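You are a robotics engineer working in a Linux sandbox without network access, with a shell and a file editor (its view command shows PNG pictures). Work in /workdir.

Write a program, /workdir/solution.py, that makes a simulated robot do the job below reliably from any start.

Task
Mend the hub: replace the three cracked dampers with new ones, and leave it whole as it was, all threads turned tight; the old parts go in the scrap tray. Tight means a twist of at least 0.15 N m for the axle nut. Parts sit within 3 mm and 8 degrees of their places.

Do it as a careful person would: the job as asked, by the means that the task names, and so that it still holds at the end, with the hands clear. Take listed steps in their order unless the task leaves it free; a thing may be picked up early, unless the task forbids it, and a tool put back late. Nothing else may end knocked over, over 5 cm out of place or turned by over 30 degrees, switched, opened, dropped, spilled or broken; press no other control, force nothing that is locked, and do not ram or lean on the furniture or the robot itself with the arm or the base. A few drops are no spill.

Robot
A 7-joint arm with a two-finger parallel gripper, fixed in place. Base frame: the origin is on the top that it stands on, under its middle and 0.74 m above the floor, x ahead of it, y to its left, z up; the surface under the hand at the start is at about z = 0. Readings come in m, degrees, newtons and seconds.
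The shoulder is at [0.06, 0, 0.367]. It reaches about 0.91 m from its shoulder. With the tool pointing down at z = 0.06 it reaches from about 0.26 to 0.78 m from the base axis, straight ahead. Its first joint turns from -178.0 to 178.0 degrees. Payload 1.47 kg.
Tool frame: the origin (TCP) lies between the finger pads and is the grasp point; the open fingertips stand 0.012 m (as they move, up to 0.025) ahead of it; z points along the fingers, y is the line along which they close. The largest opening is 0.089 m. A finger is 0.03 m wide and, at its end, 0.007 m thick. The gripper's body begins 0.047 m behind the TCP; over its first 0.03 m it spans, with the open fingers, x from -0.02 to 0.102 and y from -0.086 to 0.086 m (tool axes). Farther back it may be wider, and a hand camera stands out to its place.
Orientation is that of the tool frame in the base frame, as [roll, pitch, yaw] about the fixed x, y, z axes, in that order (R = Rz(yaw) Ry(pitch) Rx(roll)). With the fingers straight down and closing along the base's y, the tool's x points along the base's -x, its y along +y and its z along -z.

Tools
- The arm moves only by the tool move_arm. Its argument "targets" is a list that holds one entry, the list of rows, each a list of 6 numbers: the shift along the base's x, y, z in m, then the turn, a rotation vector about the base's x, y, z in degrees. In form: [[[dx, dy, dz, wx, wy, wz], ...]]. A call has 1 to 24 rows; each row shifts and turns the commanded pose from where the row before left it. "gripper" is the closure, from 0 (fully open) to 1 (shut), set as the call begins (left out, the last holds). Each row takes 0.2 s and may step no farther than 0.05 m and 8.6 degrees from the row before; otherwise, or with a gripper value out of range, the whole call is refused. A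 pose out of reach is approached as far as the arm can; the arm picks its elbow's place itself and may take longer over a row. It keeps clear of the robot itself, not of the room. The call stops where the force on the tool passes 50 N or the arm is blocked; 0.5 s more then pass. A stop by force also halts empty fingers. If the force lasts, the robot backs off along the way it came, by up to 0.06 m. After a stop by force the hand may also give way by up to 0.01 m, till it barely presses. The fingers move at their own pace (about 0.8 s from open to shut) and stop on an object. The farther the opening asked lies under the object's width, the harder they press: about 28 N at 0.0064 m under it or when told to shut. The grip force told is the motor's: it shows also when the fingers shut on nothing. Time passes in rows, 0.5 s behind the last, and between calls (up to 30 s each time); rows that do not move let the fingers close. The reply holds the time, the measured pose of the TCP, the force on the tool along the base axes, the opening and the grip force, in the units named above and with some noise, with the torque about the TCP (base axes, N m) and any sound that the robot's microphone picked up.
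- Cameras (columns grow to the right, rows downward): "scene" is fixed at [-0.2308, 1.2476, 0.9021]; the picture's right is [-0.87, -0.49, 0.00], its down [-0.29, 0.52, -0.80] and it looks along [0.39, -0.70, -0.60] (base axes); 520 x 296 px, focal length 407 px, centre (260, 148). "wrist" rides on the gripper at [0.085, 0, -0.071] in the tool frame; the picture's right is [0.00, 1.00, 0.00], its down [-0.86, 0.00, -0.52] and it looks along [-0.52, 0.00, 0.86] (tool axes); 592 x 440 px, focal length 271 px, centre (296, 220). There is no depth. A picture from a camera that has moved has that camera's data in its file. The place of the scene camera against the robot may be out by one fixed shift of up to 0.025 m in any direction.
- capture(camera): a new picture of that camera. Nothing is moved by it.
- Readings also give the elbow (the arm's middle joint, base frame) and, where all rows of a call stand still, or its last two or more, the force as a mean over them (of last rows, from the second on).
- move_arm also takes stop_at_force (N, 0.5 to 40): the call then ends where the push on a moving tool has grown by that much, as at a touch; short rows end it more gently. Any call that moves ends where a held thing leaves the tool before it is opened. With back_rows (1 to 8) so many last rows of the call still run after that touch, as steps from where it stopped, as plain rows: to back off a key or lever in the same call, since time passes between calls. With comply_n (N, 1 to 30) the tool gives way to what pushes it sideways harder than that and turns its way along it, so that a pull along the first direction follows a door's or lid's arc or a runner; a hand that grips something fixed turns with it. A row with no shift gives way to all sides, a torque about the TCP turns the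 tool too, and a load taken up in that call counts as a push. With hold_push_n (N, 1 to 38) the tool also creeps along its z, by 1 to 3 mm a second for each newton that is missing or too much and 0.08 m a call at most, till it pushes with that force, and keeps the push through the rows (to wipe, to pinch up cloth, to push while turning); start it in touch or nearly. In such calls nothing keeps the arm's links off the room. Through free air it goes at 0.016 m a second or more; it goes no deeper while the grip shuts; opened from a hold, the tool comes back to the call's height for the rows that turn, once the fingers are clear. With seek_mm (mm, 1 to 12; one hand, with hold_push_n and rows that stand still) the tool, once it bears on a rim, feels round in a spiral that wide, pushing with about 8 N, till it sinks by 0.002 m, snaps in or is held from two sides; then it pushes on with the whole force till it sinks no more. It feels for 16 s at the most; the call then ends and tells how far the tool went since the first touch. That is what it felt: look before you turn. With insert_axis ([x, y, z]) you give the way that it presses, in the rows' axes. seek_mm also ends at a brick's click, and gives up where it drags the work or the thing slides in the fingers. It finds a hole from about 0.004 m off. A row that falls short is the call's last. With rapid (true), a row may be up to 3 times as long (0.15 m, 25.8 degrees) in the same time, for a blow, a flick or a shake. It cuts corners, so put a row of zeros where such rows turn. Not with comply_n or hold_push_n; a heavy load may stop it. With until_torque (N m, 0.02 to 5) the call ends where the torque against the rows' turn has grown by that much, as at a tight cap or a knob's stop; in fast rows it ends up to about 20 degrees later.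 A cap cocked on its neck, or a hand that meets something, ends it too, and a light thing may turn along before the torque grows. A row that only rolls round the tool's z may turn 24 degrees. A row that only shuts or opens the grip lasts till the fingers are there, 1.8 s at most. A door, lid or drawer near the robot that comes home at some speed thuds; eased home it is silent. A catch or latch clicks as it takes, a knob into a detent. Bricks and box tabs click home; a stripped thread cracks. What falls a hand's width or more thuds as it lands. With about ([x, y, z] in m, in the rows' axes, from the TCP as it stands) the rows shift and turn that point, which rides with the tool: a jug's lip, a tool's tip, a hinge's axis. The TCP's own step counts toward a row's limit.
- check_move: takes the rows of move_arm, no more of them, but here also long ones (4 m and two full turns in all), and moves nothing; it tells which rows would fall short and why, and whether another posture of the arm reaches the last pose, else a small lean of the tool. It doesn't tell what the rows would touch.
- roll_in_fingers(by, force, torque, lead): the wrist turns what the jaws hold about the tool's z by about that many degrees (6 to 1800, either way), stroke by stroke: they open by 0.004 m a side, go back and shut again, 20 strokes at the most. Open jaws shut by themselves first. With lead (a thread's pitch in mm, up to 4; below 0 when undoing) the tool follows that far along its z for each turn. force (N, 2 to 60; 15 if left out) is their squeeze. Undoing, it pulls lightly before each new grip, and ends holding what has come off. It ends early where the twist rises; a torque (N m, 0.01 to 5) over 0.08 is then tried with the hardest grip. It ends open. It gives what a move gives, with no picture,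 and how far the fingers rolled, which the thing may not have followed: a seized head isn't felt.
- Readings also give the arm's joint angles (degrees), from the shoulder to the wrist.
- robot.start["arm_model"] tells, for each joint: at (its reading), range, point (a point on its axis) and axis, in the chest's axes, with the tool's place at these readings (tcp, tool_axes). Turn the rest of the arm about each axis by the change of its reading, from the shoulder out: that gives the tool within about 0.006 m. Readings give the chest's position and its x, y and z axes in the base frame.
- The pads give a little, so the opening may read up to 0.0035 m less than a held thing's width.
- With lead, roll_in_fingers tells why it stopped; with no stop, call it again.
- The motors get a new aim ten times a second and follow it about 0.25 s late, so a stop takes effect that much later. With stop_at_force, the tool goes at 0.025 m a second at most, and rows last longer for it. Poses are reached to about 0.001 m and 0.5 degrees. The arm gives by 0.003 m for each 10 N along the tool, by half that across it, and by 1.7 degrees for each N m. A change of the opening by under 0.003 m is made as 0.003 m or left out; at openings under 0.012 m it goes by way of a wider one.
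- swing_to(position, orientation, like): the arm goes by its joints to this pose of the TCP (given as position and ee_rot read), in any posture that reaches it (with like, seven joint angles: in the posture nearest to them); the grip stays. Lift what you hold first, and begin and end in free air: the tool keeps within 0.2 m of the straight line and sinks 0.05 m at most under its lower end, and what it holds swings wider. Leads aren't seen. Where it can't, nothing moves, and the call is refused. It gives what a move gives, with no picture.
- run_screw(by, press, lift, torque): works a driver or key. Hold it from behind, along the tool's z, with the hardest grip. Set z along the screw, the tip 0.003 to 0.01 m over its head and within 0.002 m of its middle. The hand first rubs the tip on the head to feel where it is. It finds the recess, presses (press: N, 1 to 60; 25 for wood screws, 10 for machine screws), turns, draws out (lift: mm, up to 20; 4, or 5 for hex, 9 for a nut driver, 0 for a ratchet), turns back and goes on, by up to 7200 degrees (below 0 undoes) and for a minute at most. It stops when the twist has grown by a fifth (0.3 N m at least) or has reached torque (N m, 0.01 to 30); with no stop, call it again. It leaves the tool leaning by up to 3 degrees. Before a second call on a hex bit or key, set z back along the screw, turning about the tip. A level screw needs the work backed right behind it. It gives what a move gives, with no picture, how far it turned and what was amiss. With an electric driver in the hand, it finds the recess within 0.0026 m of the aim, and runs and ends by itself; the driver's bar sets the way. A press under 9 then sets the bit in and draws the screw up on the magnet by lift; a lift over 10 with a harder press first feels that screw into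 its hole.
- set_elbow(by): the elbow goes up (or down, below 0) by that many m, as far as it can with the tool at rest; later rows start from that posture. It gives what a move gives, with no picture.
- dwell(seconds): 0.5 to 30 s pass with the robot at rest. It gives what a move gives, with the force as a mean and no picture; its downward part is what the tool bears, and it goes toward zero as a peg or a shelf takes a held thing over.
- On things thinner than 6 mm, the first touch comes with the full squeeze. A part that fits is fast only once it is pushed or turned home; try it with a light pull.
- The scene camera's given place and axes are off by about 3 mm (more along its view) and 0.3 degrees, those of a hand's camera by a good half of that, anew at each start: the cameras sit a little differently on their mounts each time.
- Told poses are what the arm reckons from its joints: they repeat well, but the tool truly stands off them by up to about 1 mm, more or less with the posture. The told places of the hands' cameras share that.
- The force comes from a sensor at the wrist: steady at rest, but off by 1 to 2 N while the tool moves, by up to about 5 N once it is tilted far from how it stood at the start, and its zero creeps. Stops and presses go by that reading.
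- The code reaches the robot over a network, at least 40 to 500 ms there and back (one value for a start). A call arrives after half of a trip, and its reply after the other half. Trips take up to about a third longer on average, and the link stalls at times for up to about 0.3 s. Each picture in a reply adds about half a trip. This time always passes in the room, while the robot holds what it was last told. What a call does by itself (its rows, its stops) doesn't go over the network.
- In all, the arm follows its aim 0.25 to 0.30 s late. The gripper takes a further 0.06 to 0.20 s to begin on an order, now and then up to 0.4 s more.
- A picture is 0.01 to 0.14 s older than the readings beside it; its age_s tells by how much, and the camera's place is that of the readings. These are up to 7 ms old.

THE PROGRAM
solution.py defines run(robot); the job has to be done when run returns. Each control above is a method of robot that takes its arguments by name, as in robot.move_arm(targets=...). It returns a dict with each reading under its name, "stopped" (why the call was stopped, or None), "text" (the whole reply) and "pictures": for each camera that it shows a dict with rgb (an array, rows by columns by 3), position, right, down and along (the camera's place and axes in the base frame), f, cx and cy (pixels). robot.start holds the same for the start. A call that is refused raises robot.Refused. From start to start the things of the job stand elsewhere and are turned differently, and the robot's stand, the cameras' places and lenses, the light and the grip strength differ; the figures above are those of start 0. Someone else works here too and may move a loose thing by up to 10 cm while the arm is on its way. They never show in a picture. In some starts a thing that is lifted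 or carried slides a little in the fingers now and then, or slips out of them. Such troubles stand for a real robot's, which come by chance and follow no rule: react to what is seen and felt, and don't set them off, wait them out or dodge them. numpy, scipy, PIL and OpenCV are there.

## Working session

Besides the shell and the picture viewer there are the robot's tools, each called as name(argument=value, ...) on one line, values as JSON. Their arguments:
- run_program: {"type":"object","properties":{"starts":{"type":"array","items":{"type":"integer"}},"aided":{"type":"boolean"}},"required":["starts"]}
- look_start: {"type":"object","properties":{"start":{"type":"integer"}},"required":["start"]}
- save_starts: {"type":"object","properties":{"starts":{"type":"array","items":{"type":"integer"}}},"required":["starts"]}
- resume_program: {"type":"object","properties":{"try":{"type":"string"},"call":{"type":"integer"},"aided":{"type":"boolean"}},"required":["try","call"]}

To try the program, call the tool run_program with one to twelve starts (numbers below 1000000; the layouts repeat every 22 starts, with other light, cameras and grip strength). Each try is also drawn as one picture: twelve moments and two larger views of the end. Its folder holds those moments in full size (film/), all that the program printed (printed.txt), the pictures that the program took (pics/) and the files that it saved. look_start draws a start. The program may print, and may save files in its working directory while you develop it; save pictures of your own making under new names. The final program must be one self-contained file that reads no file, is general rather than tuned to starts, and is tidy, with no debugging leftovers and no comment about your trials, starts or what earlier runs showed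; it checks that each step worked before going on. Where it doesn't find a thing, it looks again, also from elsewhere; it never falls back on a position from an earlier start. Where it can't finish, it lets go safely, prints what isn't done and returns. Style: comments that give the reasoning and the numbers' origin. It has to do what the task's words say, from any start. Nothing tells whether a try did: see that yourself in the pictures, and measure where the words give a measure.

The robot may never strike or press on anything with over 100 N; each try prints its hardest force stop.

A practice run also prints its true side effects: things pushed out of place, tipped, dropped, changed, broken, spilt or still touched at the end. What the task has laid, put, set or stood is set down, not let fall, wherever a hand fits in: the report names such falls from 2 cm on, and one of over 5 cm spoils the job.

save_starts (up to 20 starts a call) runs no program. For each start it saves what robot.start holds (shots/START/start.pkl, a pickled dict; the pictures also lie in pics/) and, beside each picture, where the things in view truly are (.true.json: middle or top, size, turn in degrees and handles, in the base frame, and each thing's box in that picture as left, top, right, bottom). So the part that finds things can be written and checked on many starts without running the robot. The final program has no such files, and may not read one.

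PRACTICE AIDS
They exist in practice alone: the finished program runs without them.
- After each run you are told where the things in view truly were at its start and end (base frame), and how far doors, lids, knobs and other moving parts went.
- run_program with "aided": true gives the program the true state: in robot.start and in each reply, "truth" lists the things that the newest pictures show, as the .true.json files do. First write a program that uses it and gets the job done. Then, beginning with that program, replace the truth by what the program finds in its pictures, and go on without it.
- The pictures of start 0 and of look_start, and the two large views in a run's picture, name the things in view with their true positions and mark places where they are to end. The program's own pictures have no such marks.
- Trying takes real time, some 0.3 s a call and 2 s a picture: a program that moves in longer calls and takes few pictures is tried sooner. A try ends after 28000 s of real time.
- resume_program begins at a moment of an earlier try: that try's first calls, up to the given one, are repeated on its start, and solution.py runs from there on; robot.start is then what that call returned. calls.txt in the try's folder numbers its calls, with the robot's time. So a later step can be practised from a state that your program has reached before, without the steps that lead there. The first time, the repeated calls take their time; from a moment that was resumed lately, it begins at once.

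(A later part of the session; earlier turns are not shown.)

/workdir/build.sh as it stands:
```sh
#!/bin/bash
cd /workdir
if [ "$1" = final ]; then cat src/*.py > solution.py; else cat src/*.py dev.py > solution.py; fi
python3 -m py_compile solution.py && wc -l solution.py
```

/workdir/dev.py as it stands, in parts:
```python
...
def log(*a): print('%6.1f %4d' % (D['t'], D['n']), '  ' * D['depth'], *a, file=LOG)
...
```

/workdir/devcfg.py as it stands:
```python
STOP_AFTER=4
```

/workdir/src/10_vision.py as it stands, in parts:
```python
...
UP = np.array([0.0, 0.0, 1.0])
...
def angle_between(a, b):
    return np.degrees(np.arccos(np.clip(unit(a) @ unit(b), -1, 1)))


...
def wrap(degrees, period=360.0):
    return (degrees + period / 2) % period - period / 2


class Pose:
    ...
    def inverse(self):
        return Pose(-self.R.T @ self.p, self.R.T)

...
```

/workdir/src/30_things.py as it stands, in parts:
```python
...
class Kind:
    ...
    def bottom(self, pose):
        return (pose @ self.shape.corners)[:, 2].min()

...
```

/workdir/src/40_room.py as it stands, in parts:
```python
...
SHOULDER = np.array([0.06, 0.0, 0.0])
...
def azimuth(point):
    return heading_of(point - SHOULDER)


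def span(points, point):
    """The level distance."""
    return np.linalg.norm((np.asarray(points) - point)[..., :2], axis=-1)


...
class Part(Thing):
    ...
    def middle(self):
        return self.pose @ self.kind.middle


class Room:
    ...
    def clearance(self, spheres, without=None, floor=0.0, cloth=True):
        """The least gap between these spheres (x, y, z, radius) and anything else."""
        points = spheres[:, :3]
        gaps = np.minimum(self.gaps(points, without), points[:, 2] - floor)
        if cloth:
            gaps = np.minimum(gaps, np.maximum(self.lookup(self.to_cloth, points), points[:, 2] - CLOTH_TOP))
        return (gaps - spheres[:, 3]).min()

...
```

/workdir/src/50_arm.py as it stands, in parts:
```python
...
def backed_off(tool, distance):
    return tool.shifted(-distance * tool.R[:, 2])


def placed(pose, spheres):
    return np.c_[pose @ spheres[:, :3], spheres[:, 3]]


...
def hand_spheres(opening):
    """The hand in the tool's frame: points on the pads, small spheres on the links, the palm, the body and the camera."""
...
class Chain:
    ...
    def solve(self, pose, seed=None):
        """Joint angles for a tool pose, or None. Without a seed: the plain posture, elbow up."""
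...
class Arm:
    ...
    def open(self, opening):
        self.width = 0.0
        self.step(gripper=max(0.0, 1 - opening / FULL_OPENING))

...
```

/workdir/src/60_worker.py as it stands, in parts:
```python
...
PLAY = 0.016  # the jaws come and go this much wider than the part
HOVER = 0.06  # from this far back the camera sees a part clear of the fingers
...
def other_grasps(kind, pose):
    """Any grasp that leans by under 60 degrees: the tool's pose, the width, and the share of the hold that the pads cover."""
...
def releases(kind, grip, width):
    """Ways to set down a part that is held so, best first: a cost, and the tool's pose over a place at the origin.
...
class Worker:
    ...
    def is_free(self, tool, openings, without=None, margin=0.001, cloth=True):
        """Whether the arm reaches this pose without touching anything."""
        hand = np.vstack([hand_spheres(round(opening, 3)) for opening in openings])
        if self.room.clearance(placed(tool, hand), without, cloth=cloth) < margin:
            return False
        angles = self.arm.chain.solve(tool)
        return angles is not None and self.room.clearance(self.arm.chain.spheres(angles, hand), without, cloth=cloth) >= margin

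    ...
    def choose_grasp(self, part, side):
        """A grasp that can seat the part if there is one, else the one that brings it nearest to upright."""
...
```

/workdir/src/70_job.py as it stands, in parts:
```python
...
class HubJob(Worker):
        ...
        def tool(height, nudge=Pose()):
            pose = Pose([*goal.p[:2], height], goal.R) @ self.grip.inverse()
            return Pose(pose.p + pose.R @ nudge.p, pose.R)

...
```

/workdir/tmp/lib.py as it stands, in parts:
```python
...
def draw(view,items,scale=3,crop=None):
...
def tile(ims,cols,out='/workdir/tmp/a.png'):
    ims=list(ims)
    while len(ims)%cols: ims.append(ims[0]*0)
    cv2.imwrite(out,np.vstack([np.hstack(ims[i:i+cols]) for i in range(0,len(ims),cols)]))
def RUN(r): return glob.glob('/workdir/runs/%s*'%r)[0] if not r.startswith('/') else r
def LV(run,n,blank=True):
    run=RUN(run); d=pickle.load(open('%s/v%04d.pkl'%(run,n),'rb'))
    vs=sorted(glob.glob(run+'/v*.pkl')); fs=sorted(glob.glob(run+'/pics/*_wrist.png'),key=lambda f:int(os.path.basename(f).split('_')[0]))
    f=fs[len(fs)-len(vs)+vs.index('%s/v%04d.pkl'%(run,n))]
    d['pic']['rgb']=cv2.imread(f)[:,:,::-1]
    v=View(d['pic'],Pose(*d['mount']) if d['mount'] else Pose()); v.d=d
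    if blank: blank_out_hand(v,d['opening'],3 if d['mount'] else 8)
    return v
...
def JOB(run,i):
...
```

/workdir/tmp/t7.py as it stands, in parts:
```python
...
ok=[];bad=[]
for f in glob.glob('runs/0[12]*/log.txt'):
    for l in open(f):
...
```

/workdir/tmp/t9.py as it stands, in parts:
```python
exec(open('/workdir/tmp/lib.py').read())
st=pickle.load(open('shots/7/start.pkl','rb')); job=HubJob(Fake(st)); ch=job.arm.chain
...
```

run_program(starts=[7,20,1,3,6,10,11,16,13,19,14,18], aided=true)

```text
start 7: the program ran to its end; ended at 64 s after 37 calls; force stops 0; side effects: none; picture: runs/024_start7/film.png
truly, at the start (base frame, m): rear hub middle [0.396, -0.342, 0.066], turned 174.0 degrees; rear sprocket middle [0.396, -0.342, 0.077], turned -96.0 degrees; spacer collar middle [0.396, -0.342, 0.106], turned 174.0 degrees; new damper middle [0.516, -0.232, 0.021], turned -51.0 degrees; new damper middle [0.599, -0.321, 0.021], turned -19.0 degrees; new damper middle [0.699, -0.322, 0.021], turned 103.0 degrees; axle nut middle [0.396, -0.342, 0.12], turned 174.0 degrees; hub scrap top [0.165, -0.292, 0.004], turned -173.0 degrees
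truly, at the end (base frame, m): rear hub middle [0.396, -0.342, 0.066], turned 174.0 degrees; rear sprocket middle [0.396, -0.342, 0.077], turned -96.0 degrees; spacer collar middle [0.396, -0.342, 0.106], turned 174.0 degrees; new damper middle [0.516, -0.232, 0.021], turned -51.0 degrees; new damper middle [0.599, -0.321, 0.021], turned -19.0 degrees; new damper middle [0.699, -0.322, 0.021], turned 103.0 degrees; axle nut middle [0.396, -0.342, 0.12], turned 174.0 degrees; hub scrap top [0.165, -0.292, 0.004], turned -173.0 degrees; parts board middle [0.609, -0.304, 0.005], turned 179.0 degrees; leaflet middle [0.47, -0.567, 0.133], turned 176.0 degrees; scrap tray middle [0.165, -0.292, 0.018], turned -173.0 degrees

start 20: the program ran to its end; ended at 56 s after 31 calls; force stops 0; side effects: none; picture: runs/024_start20/film.png
truly, at the start (base frame, m): rear hub middle [0.435, 0.19, 0.066], turned -121.0 degrees; rear sprocket middle [0.435, 0.19, 0.077], turned -31.0 degrees; spacer collar middle [0.435, 0.19, 0.106], turned -121.0 degrees; new damper middle [0.572, 0.321, 0.021], turned 127.0 degrees; new damper middle [0.576, 0.222, 0.021], turned 62.0 degrees; new damper middle [0.714, 0.33, 0.021], turned 157.0 degrees; axle nut middle [0.435, 0.19, 0.12], turned -121.0 degrees; hub scrap top [0.325, -0.005, 0.004], turned -125.0 degrees; leaflet middle [0.601, -0.084, 0.133], turned -132.0 degrees; scrap tray middle [0.325, -0.005, 0.018], turned -125.0 degrees
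truly, at the end (base frame, m): rear hub middle [0.435, 0.19, 0.066], turned -121.0 degrees; rear sprocket middle [0.435, 0.19, 0.077], turned -31.0 degrees; spacer collar middle [0.435, 0.19, 0.106], turned -121.0 degrees; new damper middle [0.572, 0.321, 0.021], turned 127.0 degrees; new damper middle [0.576, 0.222, 0.021], turned 62.0 degrees; new damper middle [0.714, 0.33, 0.021], turned 157.0 degrees; axle nut middle [0.435, 0.19, 0.12], turned -121.0 degrees; hub scrap top [0.325, -0.005, 0.004], turned -125.0 degrees; parts board middle [0.629, 0.295, 0.005], turned -134.0 degrees; leaflet middle [0.601, -0.084, 0.133], turned -132.0 degrees; scrap tray middle [0.325, -0.005, 0.018], turned -125.0 degrees; duster middle [0.789, 0.493, 0.019], its own corners [[0.778, 0.587, 0.029], [0.777, 0.512, 0.001], [0.719, 0.482, 0.001], [0.892, 0.494, 0.001]], 28% lying open

start 1: the program ran to its end; ended at 53 s after 30 calls; force stops 0; side effects: none; picture: runs/024_start1/film.png
truly, at the start (base frame, m): rear hub middle [0.394, -0.223, 0.066], turned 130.0 degrees; rear sprocket middle [0.394, -0.223, 0.077], turned -140.0 degrees; spacer collar middle [0.394, -0.223, 0.106], turned 130.0 degrees; new damper middle [0.636, -0.254, 0.021], turned 23.0 degrees; new damper middle [0.571, -0.238, 0.021], turned -35.0 degrees; new damper middle [0.696, -0.385, 0.021], turned -131.0 degrees; axle nut middle [0.394, -0.223, 0.12], turned 130.0 degrees; hub scrap top [0.183, -0.293, 0.004], turned -179.0 degrees; leaflet middle [0.434, -0.526, 0.133], turned -177.0 degrees; scrap tray middle [0.183, -0.293, 0.018], turned -179.0 degrees
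truly, at the end (base frame, m): rear hub middle [0.394, -0.223, 0.066], turned 130.0 degrees; rear sprocket middle [0.394, -0.223, 0.077], turned -140.0 degrees; spacer collar middle [0.394, -0.223, 0.106], turned 130.0 degrees; new damper middle [0.636, -0.254, 0.021], turned 23.0 degrees; new damper middle [0.571, -0.238, 0.021], turned -35.0 degrees; new damper middle [0.696, -0.385, 0.021], turned -131.0 degrees; axle nut middle [0.394, -0.223, 0.12], turned 130.0 degrees; parts board middle [0.615, -0.29, 0.005], turned 180.0 degrees; leaflet middle [0.434, -0.526, 0.133], turned -177.0 degrees; duster middle [0.857, -0.259, 0.019], its own corners [[0.915, -0.184, 0.029], [0.862, -0.237, 0.001], [0.799, -0.217, 0.001], [0.93, -0.331, 0.001]], 28% lying open

start 3: the program ran to its end; ended at 53 s after 31 calls; force stops 0; side effects: none; picture: runs/024_start3/film.png
truly, at the start (base frame, m): rear hub middle [0.209, -0.49, 0.066], turned 140.0 degrees; rear sprocket middle [0.209, -0.49, 0.077], turned -130.0 degrees; spacer collar middle [0.209, -0.49, 0.106], turned 140.0 degrees; new damper middle [0.358, -0.522, 0.021], turned -101.0 degrees; new damper middle [0.414, -0.622, 0.021], turned 140.0 degrees; new damper middle [0.317, -0.653, 0.021], turned 54.0 degrees; axle nut middle [0.209, -0.49, 0.12], turned 140.0 degrees; hub scrap top [0.081, -0.301, 0.004], turned 142.0 degrees; leaflet middle [-0.037, -0.587, 0.133], turned 130.0 degrees
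truly, at the end (base frame, m): rear hub middle [0.209, -0.49, 0.066], turned 140.0 degrees; rear sprocket middle [0.209, -0.49, 0.077], turned -130.0 degrees; spacer collar middle [0.209, -0.49, 0.106], turned 140.0 degrees; new damper middle [0.358, -0.522, 0.021], turned -101.0 degrees; new damper middle [0.414, -0.622, 0.021], turned 140.0 degrees; new damper middle [0.317, -0.653, 0.021], turned 54.0 degrees; axle nut middle [0.209, -0.49, 0.12], turned 140.0 degrees; hub scrap top [0.081, -0.301, 0.004], turned 142.0 degrees; parts board middle [0.376, -0.644, 0.005], turned 133.0 degrees; leaflet middle [-0.037, -0.587, 0.133], turned 130.0 degrees; scrap tray middle [0.081, -0.301, 0.018], turned 142.0 degrees

start 6: the program ran to its end; ended at 51 s after 30 calls; force stops 0; side effects: none; picture: runs/024_start6/film.png
truly, at the start (base frame, m): rear hub middle [0.398, -0.376, 0.066], turned 180.0 degrees; rear sprocket middle [0.398, -0.376, 0.077], turned -90.0 degrees; spacer collar middle [0.398, -0.376, 0.106], turned 180.0 degrees; new damper middle [0.57, -0.248, 0.021], turned -18.0 degrees; new damper middle [0.641, -0.26, 0.021], turned 26.0 degrees; new damper middle [0.499, -0.287, 0.021], turned 2.0 degrees; axle nut middle [0.398, -0.376, 0.12], turned 180.0 degrees; hub scrap top [0.183, -0.265, 0.004], turned 176.0 degrees; leaflet middle [0.396, -0.572, 0.133], turned 179.0 degrees; scrap tray middle [0.183, -0.265, 0.018], turned 176.0 degrees
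truly, at the end (base frame, m): rear hub middle [0.398, -0.376, 0.066], turned 180.0 degrees; rear sprocket middle [0.398, -0.376, 0.077], turned -90.0 degrees; spacer collar middle [0.398, -0.376, 0.106], turned 180.0 degrees; new damper middle [0.57, -0.248, 0.021], turned -18.0 degrees; new damper middle [0.641, -0.26, 0.021], turned 26.0 degrees; new damper middle [0.499, -0.287, 0.021], turned 2.0 degrees; axle nut middle [0.398, -0.376, 0.12], turned 180.0 degrees; hub scrap top [0.183, -0.265, 0.004], turned 176.0 degrees; parts board middle [0.601, -0.298, 0.005], turned -178.0 degrees; leaflet middle [0.396, -0.572, 0.133], turned 179.0 degrees; scrap tray middle [0.183, -0.265, 0.018], turned 176.0 degrees

start 10: the program ran to its end; ended at 67 s after 30 calls; force stops 0; side effects: none; picture: runs/024_start10/film.png
truly, at the start (base frame, m): rear hub middle [0.191, -0.486, 0.066], turned 165.0 degrees; rear sprocket middle [0.191, -0.486, 0.077], turned -105.0 degrees; spacer collar middle [0.191, -0.486, 0.106], turned 165.0 degrees; new damper middle [0.313, -0.635, 0.021], turned 115.0 degrees; new damper middle [0.343, -0.756, 0.021], turned 159.0 degrees; new damper middle [0.151, -0.687, 0.018], turned 76.0 degrees; axle nut middle [0.191, -0.486, 0.12], turned 165.0 degrees; hub scrap top [0.002, -0.36, 0.004], turned 137.0 degrees
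truly, at the end (base frame, m): rear hub middle [0.191, -0.486, 0.066], turned 165.0 degrees; rear sprocket middle [0.191, -0.486, 0.077], turned -105.0 degrees; spacer collar middle [0.191, -0.486, 0.106], turned 165.0 degrees; new damper middle [0.313, -0.635, 0.021], turned 115.0 degrees; new damper middle [0.343, -0.756, 0.021], turned 159.0 degrees; new damper middle [0.151, -0.687, 0.018], turned 76.0 degrees; axle nut middle [0.191, -0.486, 0.12], turned 165.0 degrees; hub scrap top [0.002, -0.36, 0.004], turned 137.0 degrees; leaflet middle [-0.04, -0.749, 0.133], turned 137.0 degrees; parts board middle [0.302, -0.716, 0.005], turned 131.0 degrees; scrap tray middle [0.002, -0.36, 0.018], turned 137.0 degrees

start 11: the program ran to its end; ended at 63 s after 36 calls; force stops 0; side effects: none; picture: runs/024_start11/film.png
truly, at the start (base frame, m): rear hub middle [0.26, 0.339, 0.066], turned -95.0 degrees; rear sprocket middle [0.26, 0.339, 0.077], turned -5.0 degrees; spacer collar middle [0.26, 0.339, 0.106], turned -95.0 degrees; new damper middle [0.243, 0.556, 0.021], turned 117.0 degrees; new damper middle [0.23, 0.627, 0.021], turned 53.0 degrees; new damper middle [0.296, 0.486, 0.021], turned -177.0 degrees; axle nut middle [0.26, 0.339, 0.12], turned -95.0 degrees; hub scrap top [0.209, 0.144, 0.004], turned -93.0 degrees
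truly, at the end (base frame, m): rear hub middle [0.26, 0.339, 0.066], turned -95.0 degrees; rear sprocket middle [0.26, 0.339, 0.077], turned -5.0 degrees; spacer collar middle [0.26, 0.339, 0.106], turned -95.0 degrees; new damper middle [0.243, 0.556, 0.021], turned 117.0 degrees; new damper middle [0.23, 0.627, 0.021], turned 53.0 degrees; new damper middle [0.296, 0.486, 0.021], turned -177.0 degrees; axle nut middle [0.26, 0.339, 0.12], turned -95.0 degrees; hub scrap top [0.209, 0.144, 0.004], turned -93.0 degrees; parts board middle [0.243, 0.566, 0.005], turned -83.0 degrees; leaflet middle [0.513, 0.331, 0.133], turned -88.0 degrees; scrap tray middle [0.209, 0.144, 0.018], turned -93.0 degrees; duster middle [0.209, 0.807, 0.019], its own corners [[0.134, 0.865, 0.029], [0.187, 0.812, 0.001], [0.167, 0.749, 0.001], [0.281, 0.881, 0.001]], 28% lying open

start 16: the program ran to its end; ended at 50 s after 29 calls; force stops 0; side effects: none; picture: runs/024_start16/film.png
truly, at the start (base frame, m): rear hub middle [0.072, 0.534, 0.066], turned 16.0 degrees; rear sprocket middle [0.072, 0.534, 0.077], turned 106.0 degrees; spacer collar middle [0.072, 0.534, 0.106], turned 16.0 degrees; new damper middle [-0.077, 0.307, 0.021], turned 91.0 degrees; new damper middle [-0.003, 0.353, 0.021], turned -82.0 degrees; new damper middle [-0.029, 0.433, 0.021], turned -132.0 degrees; axle nut middle [0.072, 0.534, 0.12], turned 16.0 degrees; hub scrap top [0.255, 0.653, 0.004], turned 39.0 degrees; parts board middle [-0.053, 0.346, 0.005], turned 43.0 degrees; leaflet middle [-0.074, 0.701, 0.133], turned 43.0 degrees; duster middle [-0.223, 0.143, 0.019], its own corners [[-0.212, 0.049, 0.029], [-0.211, 0.124, 0.001], [-0.153, 0.154, 0.001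], [-0.326, 0.142, 0.001]], 28% lying open
truly, at the end (base frame, m): rear hub middle [0.072, 0.534, 0.066], turned 16.0 degrees; rear sprocket middle [0.072, 0.534, 0.077], turned 106.0 degrees; spacer collar middle [0.072, 0.534, 0.106], turned 16.0 degrees; new damper middle [-0.077, 0.307, 0.021], turned 91.0 degrees; new damper middle [-0.003, 0.353, 0.021], turned -82.0 degrees; new damper middle [-0.029, 0.433, 0.021], turned -132.0 degrees; axle nut middle [0.072, 0.534, 0.12], turned 16.0 degrees; hub scrap top [0.255, 0.653, 0.004], turned 39.0 degrees; parts board middle [-0.053, 0.346, 0.005], turned 43.0 degrees; leaflet middle [-0.074, 0.701, 0.133], turned 43.0 degrees; duster middle [-0.223, 0.143, 0.019], its own corners [[-0.212, 0.049, 0.029], [-0.211, 0.124, 0.001], [-0.153, 0.154, 0.001], [-0.326, 0.142, 0.001]], 28% lying open; scrap tray middle [0.255, 0.653, 0.018], turned 39.0 degrees

start 13: the program ran to its end; ended at 56 s after 30 calls; force stops 0; side effects: none; picture: runs/024_start13/film.png
truly, at the start (base frame, m): rear hub middle [0.136, 0.567, 0.066], turned -112.0 degrees; rear sprocket middle [0.136, 0.567, 0.077], turned -22.0 degrees; spacer collar middle [0.136, 0.567, 0.106], turned -112.0 degrees; new damper middle [0.457, 0.469, 0.021], turned 92.0 degrees; new damper middle [0.387, 0.502, 0.021], turned 78.0 degrees; new damper middle [0.343, 0.594, 0.021], turned -89.0 degrees; axle nut middle [0.136, 0.567, 0.12], turned -112.0 degrees; hub scrap top [0.087, 0.286, 0.004], turned -159.0 degrees; leaflet middle [0.471, 0.236, 0.133], turned -131.0 degrees
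truly, at the end (base frame, m): rear hub middle [0.136, 0.567, 0.066], turned -112.0 degrees; rear sprocket middle [0.136, 0.567, 0.077], turned -22.0 degrees; spacer collar middle [0.136, 0.567, 0.106], turned -112.0 degrees; new damper middle [0.457, 0.469, 0.021], turned 92.0 degrees; new damper middle [0.387, 0.502, 0.021], turned 78.0 degrees; new damper middle [0.343, 0.594, 0.021], turned -89.0 degrees; axle nut middle [0.136, 0.567, 0.12], turned -112.0 degrees; hub scrap top [0.087, 0.286, 0.004], turned -159.0 degrees; leaflet middle [0.471, 0.236, 0.133], turned -131.0 degrees; parts board middle [0.443, 0.58, 0.005], turned -138.0 degrees; duster middle [0.577, 0.776, 0.019], its own corners [[0.566, 0.87, 0.029], [0.565, 0.795, 0.001], [0.507, 0.765, 0.001], [0.68, 0.777, 0.001]], 28% lying open

start 19: the program ran to its end; ended at 55 s after 32 calls; force stops 0; side effects: none; picture: runs/024_start19/film.png
truly, at the start (base frame, m): rear hub middle [0.22, 0.49, 0.066], turned -120.0 degrees; rear sprocket middle [0.22, 0.49, 0.077], turned -30.0 degrees; spacer collar middle [0.22, 0.49, 0.106], turned -120.0 degrees; new damper middle [0.427, 0.59, 0.021], turned 10.0 degrees; new damper middle [0.573, 0.562, 0.019], turned 6.0 degrees; new damper middle [0.475, 0.544, 0.021], turned 108.0 degrees; axle nut middle [0.22, 0.49, 0.12], turned -120.0 degrees; hub scrap top [0.11, 0.307, 0.004], turned -130.0 degrees; scrap tray middle [0.11, 0.307, 0.018], turned -130.0 degrees
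truly, at the end (base frame, m): rear hub middle [0.22, 0.49, 0.066], turned -120.0 degrees; rear sprocket middle [0.22, 0.49, 0.077], turned -30.0 degrees; spacer collar middle [0.22, 0.49, 0.106], turned -120.0 degrees; new damper middle [0.427, 0.59, 0.021], turned 10.0 degrees; new damper middle [0.573, 0.562, 0.019], turned 6.0 degrees; new damper middle [0.475, 0.544, 0.021], turned 108.0 degrees; axle nut middle [0.22, 0.49, 0.12], turned -120.0 degrees; hub scrap top [0.11, 0.307, 0.004], turned -130.0 degrees; parts board middle [0.428, 0.583, 0.005], turned -135.0 degrees; leaflet middle [0.466, 0.279, 0.133], turned -133.0 degrees; duster middle [0.577, 0.776, 0.019], its own corners [[0.566, 0.87, 0.029], [0.565, 0.795, 0.001], [0.507, 0.765, 0.001], [0.68, 0.777, 0.001]], 28% lying open

start 14: the program ran to its end; ended at 56 s after 31 calls; force stops 0; side effects: none; picture: runs/024_start14/film.png
truly, at the start (base frame, m): rear hub middle [0.239, 0.482, 0.066], turned -65.0 degrees; rear sprocket middle [0.239, 0.482, 0.077], turned 25.0 degrees; spacer collar middle [0.239, 0.482, 0.106], turned -65.0 degrees; new damper middle [0.298, 0.655, 0.021], turned -122.0 degrees; new damper middle [0.278, 0.727, 0.021], turned 132.0 degrees; new damper middle [0.397, 0.62, 0.02], turned 173.0 degrees; axle nut middle [0.239, 0.482, 0.12], turned -65.0 degrees; hub scrap top [0.273, 0.265, 0.004], turned -91.0 degrees; scrap tray middle [0.273, 0.265, 0.018], turned -91.0 degrees
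truly, at the end (base frame, m): rear hub middle [0.239, 0.482, 0.066], turned -65.0 degrees; rear sprocket middle [0.239, 0.482, 0.077], turned 25.0 degrees; spacer collar middle [0.239, 0.482, 0.106], turned -65.0 degrees; new damper middle [0.298, 0.655, 0.021], turned -122.0 degrees; new damper middle [0.278, 0.727, 0.021], turned 132.0 degrees; new damper middle [0.397, 0.62, 0.02], turned 173.0 degrees; axle nut middle [0.239, 0.482, 0.12], turned -65.0 degrees; hub scrap top [0.273, 0.265, 0.004], turned -91.0 degrees; leaflet middle [0.572, 0.457, 0.133], turned -91.0 degrees; parts board middle [0.304, 0.733, 0.005], turned -91.0 degrees; scrap tray middle [0.273, 0.265, 0.018], turned -91.0 degrees

start 18: the program ran to its end; ended at 51 s after 30 calls; force stops 0; side effects: none; picture: runs/024_start18/film.png
truly, at the start (base frame, m): rear hub middle [0.462, 0.233, 0.066], turned -126.0 degrees; rear sprocket middle [0.462, 0.233, 0.077], turned -36.0 degrees; spacer collar middle [0.462, 0.233, 0.106], turned -126.0 degrees; new damper middle [0.771, 0.343, 0.019], turned 19.0 degrees; new damper middle [0.586, 0.409, 0.021], turned -68.0 degrees; new damper middle [0.596, 0.28, 0.021], turned 98.0 degrees; axle nut middle [0.462, 0.233, 0.12], turned -126.0 degrees; hub scrap top [0.322, 0.068, 0.004], turned -132.0 degrees; scrap tray middle [0.322, 0.068, 0.018], turned -132.0 degrees
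truly, at the end (base frame, m): rear hub middle [0.462, 0.233, 0.066], turned -126.0 degrees; rear sprocket middle [0.462, 0.233, 0.077], turned -36.0 degrees; new damper middle [0.771, 0.343, 0.019], turned 19.0 degrees; new damper middle [0.586, 0.409, 0.021], turned -68.0 degrees; new damper middle [0.596, 0.28, 0.021], turned 98.0 degrees; axle nut middle [0.462, 0.233, 0.12], turned -126.0 degrees; hub scrap top [0.322, 0.068, 0.004], turned -132.0 degrees; parts board middle [0.631, 0.369, 0.005], turned -135.0 degrees; leaflet middle [0.648, 0.038, 0.133], turned -136.0 degrees
```

```bash
cd /workdir && cat > tmp/t5.py <<'E'
exec(open('/workdir/tmp/lib.py').read())
import re
for run in sorted(glob.glob('/workdir/runs/024_*')):
  L=open(run+'/log.txt').read()
  ex=re.findall(r'= (True|False) \(.*?t([\d.]+)\) TRUTH d=\[(.*?)\] yaw \S+ tilt (\d+)',L)
  print(run[-7:],re.findall(r'score ([\d.]+)',L),[(a[0],b,'%.1f'%np.linalg.norm(np.array(c.split(),float)),d) for a,b,c,d in ex][1:],end=' ')
  job=JOB(run,99)
  for part in job.spares:
    try: g,w=job.choose_grasp(part,0); tool=part.pose@g; print('| r%.2f'%span(part.middle,SHOULDER),'lean %.0f'%angle_between(tool.R[:,2],-UP),w,end=' ')
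    except Mishap as e: print('|',e,end='')
  print()
E
python3 tmp/t5.py; echo > devcfg.py; ./build.sh
```

```text
_start1 ['1.75', '1.69', '1.83'] [('T', '0.0', '0.7', '0'), ('T', '0.0', '0.4', '0'), ('T', '0.0', '0.4', '0')] | r0.63 lean 0 0.053 | r0.56 lean 0 0.053 | r0.74 lean 10 0.0275 
start10 ['1.82', '1.69', '1.80'] [('T', '0.0', '0.9', '0'), ('T', '0.0', '1.2', '0'), ('T', '17.0', '1.2', '17')] | r0.81 lean 40 0.0275 | r0.68 lean 0 0.053 | r0.69 lean 17 0.053 
start11 ['1.22', '1.75', '1.86'] [('T', '0.0', '1.1', '0'), ('T', '0.0', '0.5', '0'), ('T', '0.0', '1.0', '0')] | r0.59 lean 0 0.053 | r0.65 lean 0 0.053 | r0.54 lean 0 0.0275 
start13 ['1.47', '1.74', '1.65'] [('T', '0.0', '0.9', '0'), ('T', '0.0', '0.6', '0'), ('T', '0.0', '0.9', '0')] | r0.66 lean 0 0.053 | r0.60 lean 0 0.053 | r0.61 lean 0 0.0275 
start14 ['1.81', '1.70', '1.71'] [('T', '0.0', '1.3', '0'), ('T', '0.0', '1.1', '0'), ('T', '19.2', '1.5', '19')] | r0.76 lean 20 0.0275 | r0.70 lean 0 0.053 | r0.71 lean 19 0.053 
start16 ['1.66', '1.75', '1.70'] [('T', '0.0', '0.8', '0'), ('T', '0.0', '0.3', '0'), ('T', '0.0', '0.8', '0')] | r0.34 lean 10 0.053 | r0.36 lean 0 0.053 | r0.44 lean 0 0.053 
start18 ['1.65', '1.70', '1.82'] [('T', '0.0', '1.0', '0'), ('T', '0.0', '1.6', '0'), ('T', '18.1', '1.6', '18')] | r0.67 lean 0 0.053 | r0.60 lean 0 0.0275 | the fingers cannot get at the new damper
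start19 ['1.62', '1.70', '1.78'] [('T', '0.0', '0.5', '0'), ('T', '0.0', '0.3', '0'), ('T', '20.7', '0.2', '19')] | r0.69 lean 0 0.0275 | r0.68 lean 0 0.053 | the fingers cannot get at the new damper
start20 ['1.66', '1.72', '1.80'] [('T', '0.0', '0.4', '0'), ('T', '0.0', '0.2', '0'), ('T', '0.0', '0.5', '0')] | r0.60 lean 0 0.053 | r0.73 lean 10 0.053 | r0.56 lean 0 0.053 
_start3 ['1.76', '1.63', '1.86'] [('T', '0.0', '1.2', '0'), ('T', '0.0', '0.9', '0'), ('T', '0.0', '0.8', '0')] | r0.72 lean 0 0.053 | r0.70 lean 0 0.053 | r0.60 lean 0 0.0275 
_start6 ['1.78', '1.65', '1.80'] [('T', '0.0', '0.5', '0'), ('T', '0.0', '0.2', '0'), ('T', '0.0', '0.8', '0')] | r0.64 lean 0 0.053 | r0.57 lean 0 0.053 | r0.52 lean 0 0.053 
_start7 ['1.71', '1.70', '1.77'] [('T', '0.0', '0.5', '0'), ('T', '0.0', '0.2', '0'), ('T', '0.0', '0.7', '0')] | r0.63 lean 0 0.053 | r0.72 lean 0 0.053 | r0.51 lean 0 0.053 
1745 solution.py
```

```bash
cd /workdir && cat > tmp/t5.py <<'E'
exec(open('/workdir/tmp/lib.py').read())
import collections
for run in ('024_start18','024_start19'):
  job=JOB(run,99); part=job.spares[2]; kind=part.kind
  print(part.middle.round(3),part.pose.R.round(2).tolist(),'in board',(job.board.pose.inverse()@part.middle).round(3),'yaw rel',wrap(part.pose.yaw-azimuth(part.middle)),'bottom',kind.bottom(part.pose))
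  C=collections.Counter()
  for tool,width,share in other_grasps(kind,part.pose):
    hand=placed(tool,hand_spheres(width)); key=(width,round(angle_between(tool.R[:,2],-UP)/10)*10,'out' if tool.R[:2,2]@part.middle[:2]>0 else 'in','cam out' if tool.R[:2,0]@part.middle[:2]>0 else 'cam in')
    if key[2]=='in' and key[1]>10: continue
    if (hand[:,2]-hand[:,3]).min()<=0.001: C[key+('floor',)]+=1; continue
    if job.arm.chain.solve(tool) is None: C[key+('reach',)]+=1; continue
    h=np.vstack([hand_spheres(width),hand_spheres(round(width+PLAY,3))])
    if job.room.clearance(placed(tool,h),part,cloth=False)<0.001: C[key+('hit',)]+=1; continue
    r=releases(kind,tool.inverse()@part.pose,width)
    ok=[job.is_free(backed_off(tool,b),(width,width+PLAY),part,cloth=False) for b in (0,HOVER,HOVER/3)]
    C[key+(str(ok),r and round(r[0][0]))]+=1
  for k in sorted(C,key=str):
    if k[4]!='floor': print(k,C[k],end='; ')
  print()
ims=[]
for run in ('024_start18','024_start19'):
  job=JOB(run,99); part=job.spares[2]
  for f in sorted(glob.glob(RUN(run)+'/v*.pkl'))[-2:]:
    v=LV(run,int(f[-8:-4])); ims.append(draw(v,[(part.kind.shape,part.pose)],3,450))
tile(ims,4)
E
python3 tmp/t5.py
```

```text
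[0.771 0.345 0.019] [[0.93, -0.29, 0.22], [0.33, 0.92, -0.22], [-0.14, 0.28, 0.95]] in board [ 0.082 -0.117  0.019] yaw rel -6.138552513575206 bottom -0.00011005783672381371
(0.0275, 10, 'in', 'cam in', 'reach') 164; (0.0275, 10, 'in', 'cam out', 'reach') 164; (0.053, 20, 'out', 'cam in', 'reach') 75; (0.053, 20, 'out', 'cam out', 'reach') 75; (0.053, 30, 'out', 'cam in', 'hit') 24; (0.053, 30, 'out', 'cam in', 'reach') 18; (0.053, 30, 'out', 'cam out', 'hit') 26; (0.053, 30, 'out', 'cam out', 'reach') 16; (0.053, 40, 'out', 'cam in', 'hit') 14; (0.053, 40, 'out', 'cam out', 'hit') 14; (0.053, 50, 'out', 'cam out', 'hit') 9; 
[0.573 0.562 0.019] [[0.97, -0.05, 0.25], [0.12, 0.96, -0.25], [-0.23, 0.27, 0.94]] in board [ 0.087 -0.115  0.019] yaw rel -40.76910959570495 bottom -0.000446732620621915
(0.0275, 10, 'in', 'cam in', 'reach') 55; (0.0275, 10, 'in', 'cam out', 'reach') 55; (0.0275, 20, 'out', 'cam in', 'reach') 44; (0.0275, 20, 'out', 'cam out', 'reach') 44; (0.0275, 30, 'out', 'cam in', 'reach') 37; (0.0275, 30, 'out', 'cam out', 'reach') 37; (0.0275, 40, 'out', 'cam in', 'hit') 1; (0.0275, 40, 'out', 'cam in', 'reach') 30; (0.0275, 40, 'out', 'cam out', 'hit') 1; (0.0275, 40, 'out', 'cam out', 'reach') 30; (0.0275, 50, 'out', 'cam out', 'hit') 27; (0.053, 20, 'out', 'cam in', 'hit') 30; (0.053, 20, 'out', 'cam in', 'reach') 73; (0.053, 20, 'out', 'cam out', 'hit') 30; (0.053, 20, 'out', 'cam out', 'reach') 73; (0.053, 30, 'out', 'cam in', 'hit') 38; (0.053, 30, 'out', 'cam out', 'hit') 38; (0.053, 40, 'out', 'cam in', 'hit') 13; (0.053, 40, 'out', 'cam out', 'hit') 13; (0.053, 50, 'out', 'cam out', 'hit') 8; 
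```

View /workdir/tmp/a.png

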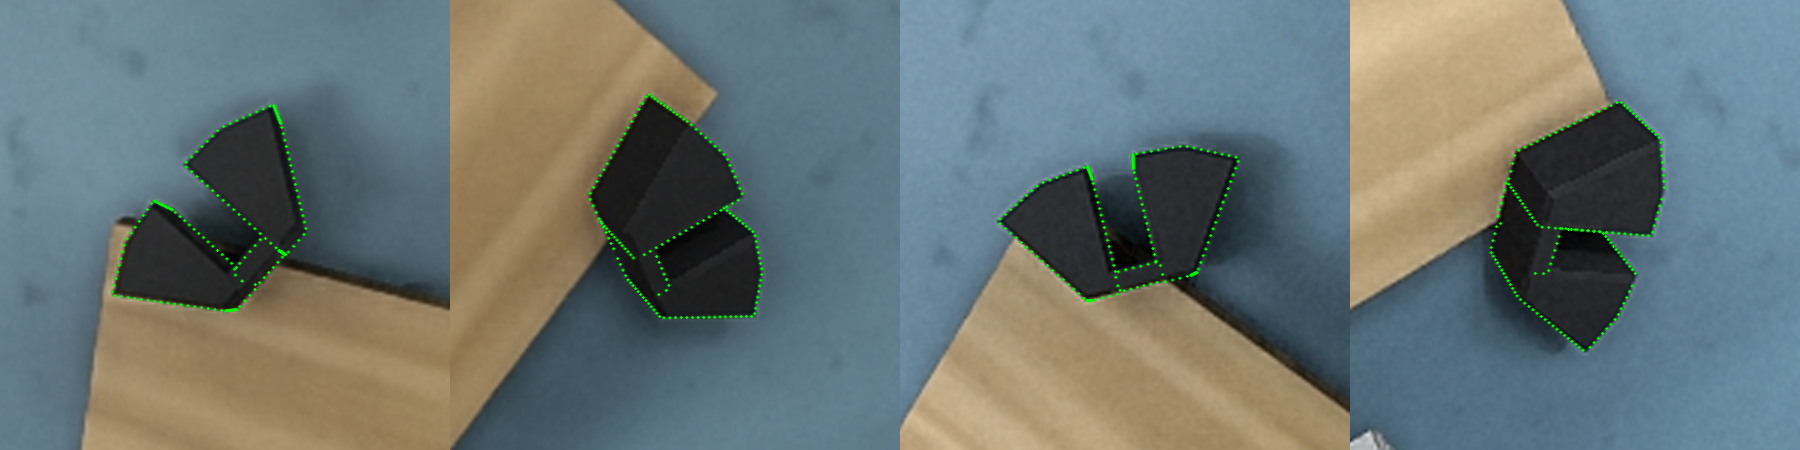

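```bash
cd /workdir && wc -l src/*.py && cat src/10_vision.py src/20_fit.py
```

```text
  223 src/10_vision.py
   51 src/20_fit.py
  361 src/30_things.py
  143 src/40_room.py
  160 src/50_arm.py
  330 src/60_worker.py
  352 src/70_job.py
 1620 total
import functools
import time

import cv2
import numpy as np
from scipy.spatial.transform import Rotation

UP = np.array([0.0, 0.0, 1.0])


def unit(vectors):
    return np.asarray(vectors) / np.linalg.norm(vectors, axis=-1, keepdims=True)


def turn(axis, degrees):
    """The matrix of a turn about an axis."""
    return cv2.Rodrigues(unit(axis) * np.radians(degrees))[0]


def rotation_vector(matrix):
    """Axis times angle (degrees) of a turn."""
    return Rotation.from_matrix(matrix).as_rotvec(degrees=True)


def level(degrees):
    """The level unit vector with this heading."""
    return np.array([np.cos(np.radians(degrees)), np.sin(np.radians(degrees)), 0.0])


def heading_of(vector):
    return np.degrees(np.arctan2(vector[1], vector[0]))


def angle_between(a, b):
    return np.degrees(np.arccos(np.clip(unit(a) @ unit(b), -1, 1)))


def swing_between(a, b):
    """The least turn that takes direction a to b."""
    axis = np.cross(a, b)
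    return turn(axis if np.linalg.norm(axis) > 1e-9 else [1, 0, 0], angle_between(a, b))


def wrap(degrees, period=360.0):
    return (degrees + period / 2) % period - period / 2


class Pose:
    """A frame: its origin p and its axes, the columns of R."""

    def __init__(self, p=(0, 0, 0), R=np.eye(3)):
        self.p, self.R = np.array(p, float), np.array(R, float)

    @staticmethod
    def upright(p, yaw):
        return Pose(p, turn(UP, yaw))

    def __matmul__(self, other):
        if isinstance(other, Pose):
            return Pose(self.p + self.R @ other.p, self.R @ other.R)
        return np.asarray(other) @ self.R.T + self.p

    def inverse(self):
        return Pose(-self.R.T @ self.p, self.R.T)

    def shifted(self, shift):
        return Pose(self.p + shift, self.R)

    def nudged(self, step):
        """Moved by a shift (m) and a rotation vector (radians) about its own origin."""
        return Pose(self.p + step[:3], cv2.Rodrigues(np.asarray(step[3:], float))[0] @ self.R)

    @property
    def yaw(self):
        return heading_of(self.R[:, 0])

    @property
    def tilt(self):
        return angle_between(self.R[:, 2], UP)


def ring(radius, corners=32, at=(0, 0), phase=0.0):
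    """A regular polygon, anticlockwise."""
    angles = np.radians(phase) + np.arange(corners) * 2 * np.pi / corners
    return np.asarray(at) + radius * np.c_[np.cos(angles), np.sin(angles)]


class Shape:
    """A solid made of upright prisms, with points along its edges to be looked for in pictures.

    A prism is (outline, bottom, top, edges); one that tapers has two outlines. An anticlockwise
    outline adds matter, a clockwise one cuts a hole. `edges` names those that show: t(op),
    b(ottom), s(ides), and the l(ower) or u(pper) rim of a taper where it joins an upright wall.
    `colour` is given where the whole solid has one that can be told from the rest.
    Of a `matt` solid only the edges on its outline show.
    """

    CELL = 0.00025

    def __init__(self, prisms, colour=None, spacing=0.0015, matt=False):
        self.colour, self.solids = colour, []
        self.radius = max(np.abs(outline).max() for outline, *_ in prisms) + 0.001
        # For the test of sight the solid is a grid of columns, each with a bottom and a top.
        n = int(2 * self.radius / self.CELL) + 1
        self.bottoms, self.tops = np.full((n, n), 1.0), np.full((n, n), -1.0)
        rows = []
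        for outline, z0, z1, edges in prisms:
            outlines = outline if np.ndim(outline) == 3 else (outline, outline)
            low, high = (np.c_[o, np.full(len(o), z)] for o, z in zip(outlines, (z0, z1)))
            rows += self._edge_rows(low, high, edges, spacing)
            cells = [np.round((o + self.radius) / self.CELL * 16).astype(np.int32) for o in outlines]
            mask = np.minimum(*[cv2.fillPoly(np.zeros((n, n), np.uint8), [c], 1, shift=4) for c in cells])
            if cv2.contourArea(cells[0], True) > 0:
                self.solids.append((low, high))
                mask = cv2.erode(mask, np.ones((3, 3))) > 0
                self.bottoms[mask] = np.minimum(self.bottoms[mask], z0)
                self.tops[mask] = np.maximum(self.tops[mask], z1)
            else:
                mask = cv2.dilate(mask, np.ones((3, 3))) > 0
                self.tops[mask] = np.minimum(self.tops[mask], z0)
        self.corners = np.vstack([rim for solid in self.solids for rim in solid])
        self.points, self.tangents, self.faces_a, self.faces_b = (np.array(column) for column in zip(*rows))
        self.faint = matt | ((self.faces_a * self.faces_b).sum(1) > 0.95)

    @staticmethod
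    def _edge_rows(low, high, edges, spacing):
        """For points along the edges: place, direction, and the normals of the two faces that meet there."""
        sides = np.roll(low, -1, 0) - low
        walls, faces = unit(np.cross(sides, UP)), unit(np.cross(sides, high - low))
        for i in range(len(low)):
            for name, a, b, other in (('t', high[i - 1], high[i], UP), ('b', low[i - 1], low[i], -UP),
                                      ('u', high[i - 1], high[i], walls[i - 1]), ('l', low[i - 1], low[i], walls[i - 1]),
                                      ('s', low[i], high[i], faces[i])):
                if name in edges:
                    n = max(1, int(np.linalg.norm(b - a) / spacing))
                    yield from ((a + (b - a) * (k + 0.5) / n, unit(b - a), faces[i - 1], other) for k in range(n))

    def hides(self, points, eye):
        """Whether the solid lies between each point and the eye (all in its own frame)."""
        march = points[:, None] + unit(eye - points)[:, None] * np.arange(0.001, 2.5 * self.radius, 0.001)[:, None]
        cells = np.clip(np.round((march[..., :2] + self.radius) / self.CELL).astype(int), 0, len(self.tops) - 1)
        column = cells[..., 1], cells[..., 0]
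        return ((march[..., 2] > self.bottoms[column] + 1e-4) & (march[..., 2] < self.tops[column] - 1e-4)).any(1)

    def edges_seen(self, eye):
        """Indices of the edge points that show from the eye, and which of them are on the outline."""
        rays = eye - self.points
        a, b = (rays * self.faces_a).sum(1) > 0, (rays * self.faces_b).sum(1) > 0
        index = np.flatnonzero(np.where(self.faint, a != b, a | b))
        index = index[~self.hides(self.points[index], eye)]
        return index, (a != b)[index]


# The wrist camera in the tool's frame, as told (x right, y down, z along).
CAMERA = Pose([0.085, 0, -0.071], turn([0, 1, 0], -31.15) @ turn(UP, 90))


class View:
    """A picture of the wrist camera. `mount` is how the camera truly sits against its told pose."""

    def __init__(self, picture, mount=Pose()):
        self.rgb = np.ascontiguousarray(picture['rgb'])
        self.told = Pose(picture['position'], np.array([picture[k] for k in ('right', 'down', 'along')]).T)
        self.camera, self.tool = self.told @ mount, self.told @ CAMERA.inverse()
        self.f = picture['f']
        # Pixel indices count from the middle of the first pixel, the camera's data from its edge.
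        self.centre = np.array([picture['cx'], picture['cy']]) - 0.5
        self.usable = np.ones(self.rgb.shape[:2], np.uint8)
        self.usable[:3] = self.usable[-3:] = self.usable[:, :3] = self.usable[:, -3:] = 0
        self.smoothed = cv2.GaussianBlur(self.rgb.astype(np.float32), (0, 0), 0.6)

    def project(self, points):
        local = (np.asarray(points) - self.camera.p) @ self.camera.R
        return self.centre + self.f * local[..., :2] / np.maximum(local[..., 2:], 1e-3)

    def at_height(self, pixels, z):
        """Where the rays through these pixels meet the height z."""
        flat = (np.asarray(pixels, float) - self.centre) / self.f
        rays = np.concatenate([flat, np.ones_like(flat[..., :1])], -1) @ self.camera.R.T
        return self.camera.p + rays * (z - self.camera.p[2]) / np.minimum(rays[..., 2:], -1e-3)

    @staticmethod
    def sample(image, pixels):
        """The image at these pixels, 0 outside it."""
        flat = np.clip(pixels, -9, 9999).reshape(-1, 2).astype(np.float32)
        width = 1024
        padded = np.zeros((-(-max(len(flat), 1) // width) * width, 2), np.float32)
        padded[:len(flat)] = flat
        values = cv2.remap(image, padded.reshape(-1, width, 2), None, cv2.INTER_LINEAR)
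        return values.reshape(-1, *image.shape[2:])[:len(flat)].reshape(pixels.shape[:-1] + image.shape[2:])

    def edge_points(self, shape, pose):
        """The shape's visible edge points (own frame), their normals in the picture, and which are on its outline."""
        index, outline = shape.edges_seen(pose.inverse() @ self.camera.p)
        points = shape.points[index]
        pixels = self.project(pose @ points)
        along = self.project(pose @ (points + 1e-4 * shape.tangents[index])) - pixels
        length = np.linalg.norm(along, axis=1)
        # An edge seen end on has no direction worth following.
        keep = (self.sample(self.usable, pixels) > 0) & (length > 0.25 * np.percentile(np.r_[length, 0], 90))
        return points[keep], along[keep, ::-1] * [1, -1] / length[keep, None], outline[keep]

    def find_edges(self, shape, pose, reach):
        """Look across each visible edge of the shape, up to `reach` pixels, for a step in colour.

        Gives what edge_points gives, with the steps' offsets and their sharpness (0 to 1) put in.
        """
        points, normals, outline = self.edge_points(shape, pose)
        pixels, along = self.project(pose @ points), normals[:, ::-1] * [-1, 1]
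        steps = np.arange(-reach - 1, reach + 1.01, 0.5)
        lines = pixels[:, None] + normals[:, None] * steps[:, None]
        colours = sum(self.sample(self.smoothed, lines + k * along[:, None]) for k in (-1, 0, 1)) / 3
        # Contrast is taken against the brightness at hand, so that steps between dark faces count too.
        slope = np.linalg.norm(colours[:, 2:] - colours[:, :-2], axis=2)
        gain = 1 / (20 + np.linalg.norm(colours[:, 1:-1], axis=2))
        peaks = (slope[:, 1:-1] >= slope[:, :-2]) & (slope[:, 1:-1] > slope[:, 2:])
        contrast = (slope * gain)[:, 1:-1]
        sharp = peaks * contrast ** 2 / (contrast ** 2 + 0.08 ** 2)
        best = np.argmax(sharp * np.exp(-0.5 * (steps[2:-2] / reach) ** 2), axis=1)
        row = np.arange(len(best))
        a, b, c = (slope[row, best + k] for k in range(3))
        offsets = steps[2:-2][best] + 0.25 * np.clip((a - c) / np.minimum(a - 2 * b + c, -1e-6), -1, 1)
        return points, normals, offsets, sharp[row, best], outline


def fit(shape, pose, views, slack, reaches=(6, 4, 3, 2, 2, 1.5), axes=np.eye(3), mount_slack=None):
    """Move the shape till its edges lie on those in the views.

    `slack` is how far the pose may be out, as standard deviations along and about the `axes` (m,
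    degrees; 0 holds it fast). With `mount_slack` the camera's seat on its mount is fitted too.
    Gives the pose, the share of edge points that were found within a pixel, and the seat.
    """
    scale = np.r_[slack, np.zeros(6) if mount_slack is None else mount_slack] * np.tile([1] * 3 + [np.pi / 180] * 3, 2)
    free = np.flatnonzero(scale)
    x = np.zeros(12)

    def placed(x):
        if mount_slack is not None:
            for view in views:
                view.camera = view.told @ Pose().nudged((x * scale)[6:])
        return pose.nudged(((x * scale)[:6].reshape(2, 3) @ axes.T).ravel())

    def across(x, found):
        now = placed(x)
        return np.concatenate([(v.project(now @ f[0]) * f[1]).sum(1) for v, f in zip(views, found)])

    for reach in reaches:
        now = placed(x)
        found = [view.find_edges(shape, now, reach) for view in views]
        base = across(x, found)
        if len(base) < 12:
            break
        offsets, sharp = (np.concatenate([f[k] for f in found]) for k in (2, 3))
        slopes = np.stack([(across(x + 1e-3 * np.eye(12)[k], found) - base) / 1e-3 for k in free], 1)
        # Neighbouring edge points err alike: a view counts as 30 readings, each good to 0.3 pixels.
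        worth = 30 * len(views) / len(base) / 0.3 ** 2
        step = np.zeros(len(free))
        for width in (reach, reach / 2, reach / 3, reach / 3):
            weights = worth * sharp / (1 + ((offsets - slopes @ step) / width) ** 2) ** 2
            step = np.linalg.solve(slopes.T @ (slopes * weights[:, None]) + np.eye(len(free)),
                                   slopes.T @ (weights * offsets) - x[free])
        x[free] += step
    now = placed(x)
    return now, match(shape, now, views), Pose().nudged((x * scale)[6:])


def match(shape, pose, views):
    """How well the views bear the pose out, 0 to 1. Outlines count thrice: inner edges may be faint."""
    scores = []
    for view in views:
        _, _, offsets, sharp, outline = view.find_edges(shape, pose, 2)
        if len(offsets) >= 12:
            scores.append(np.average(sharp * np.exp(-0.5 * (offsets / 0.8) ** 2), weights=1 + 2 * outline))
    return float(np.mean(scores)) if scores else 0.0
```

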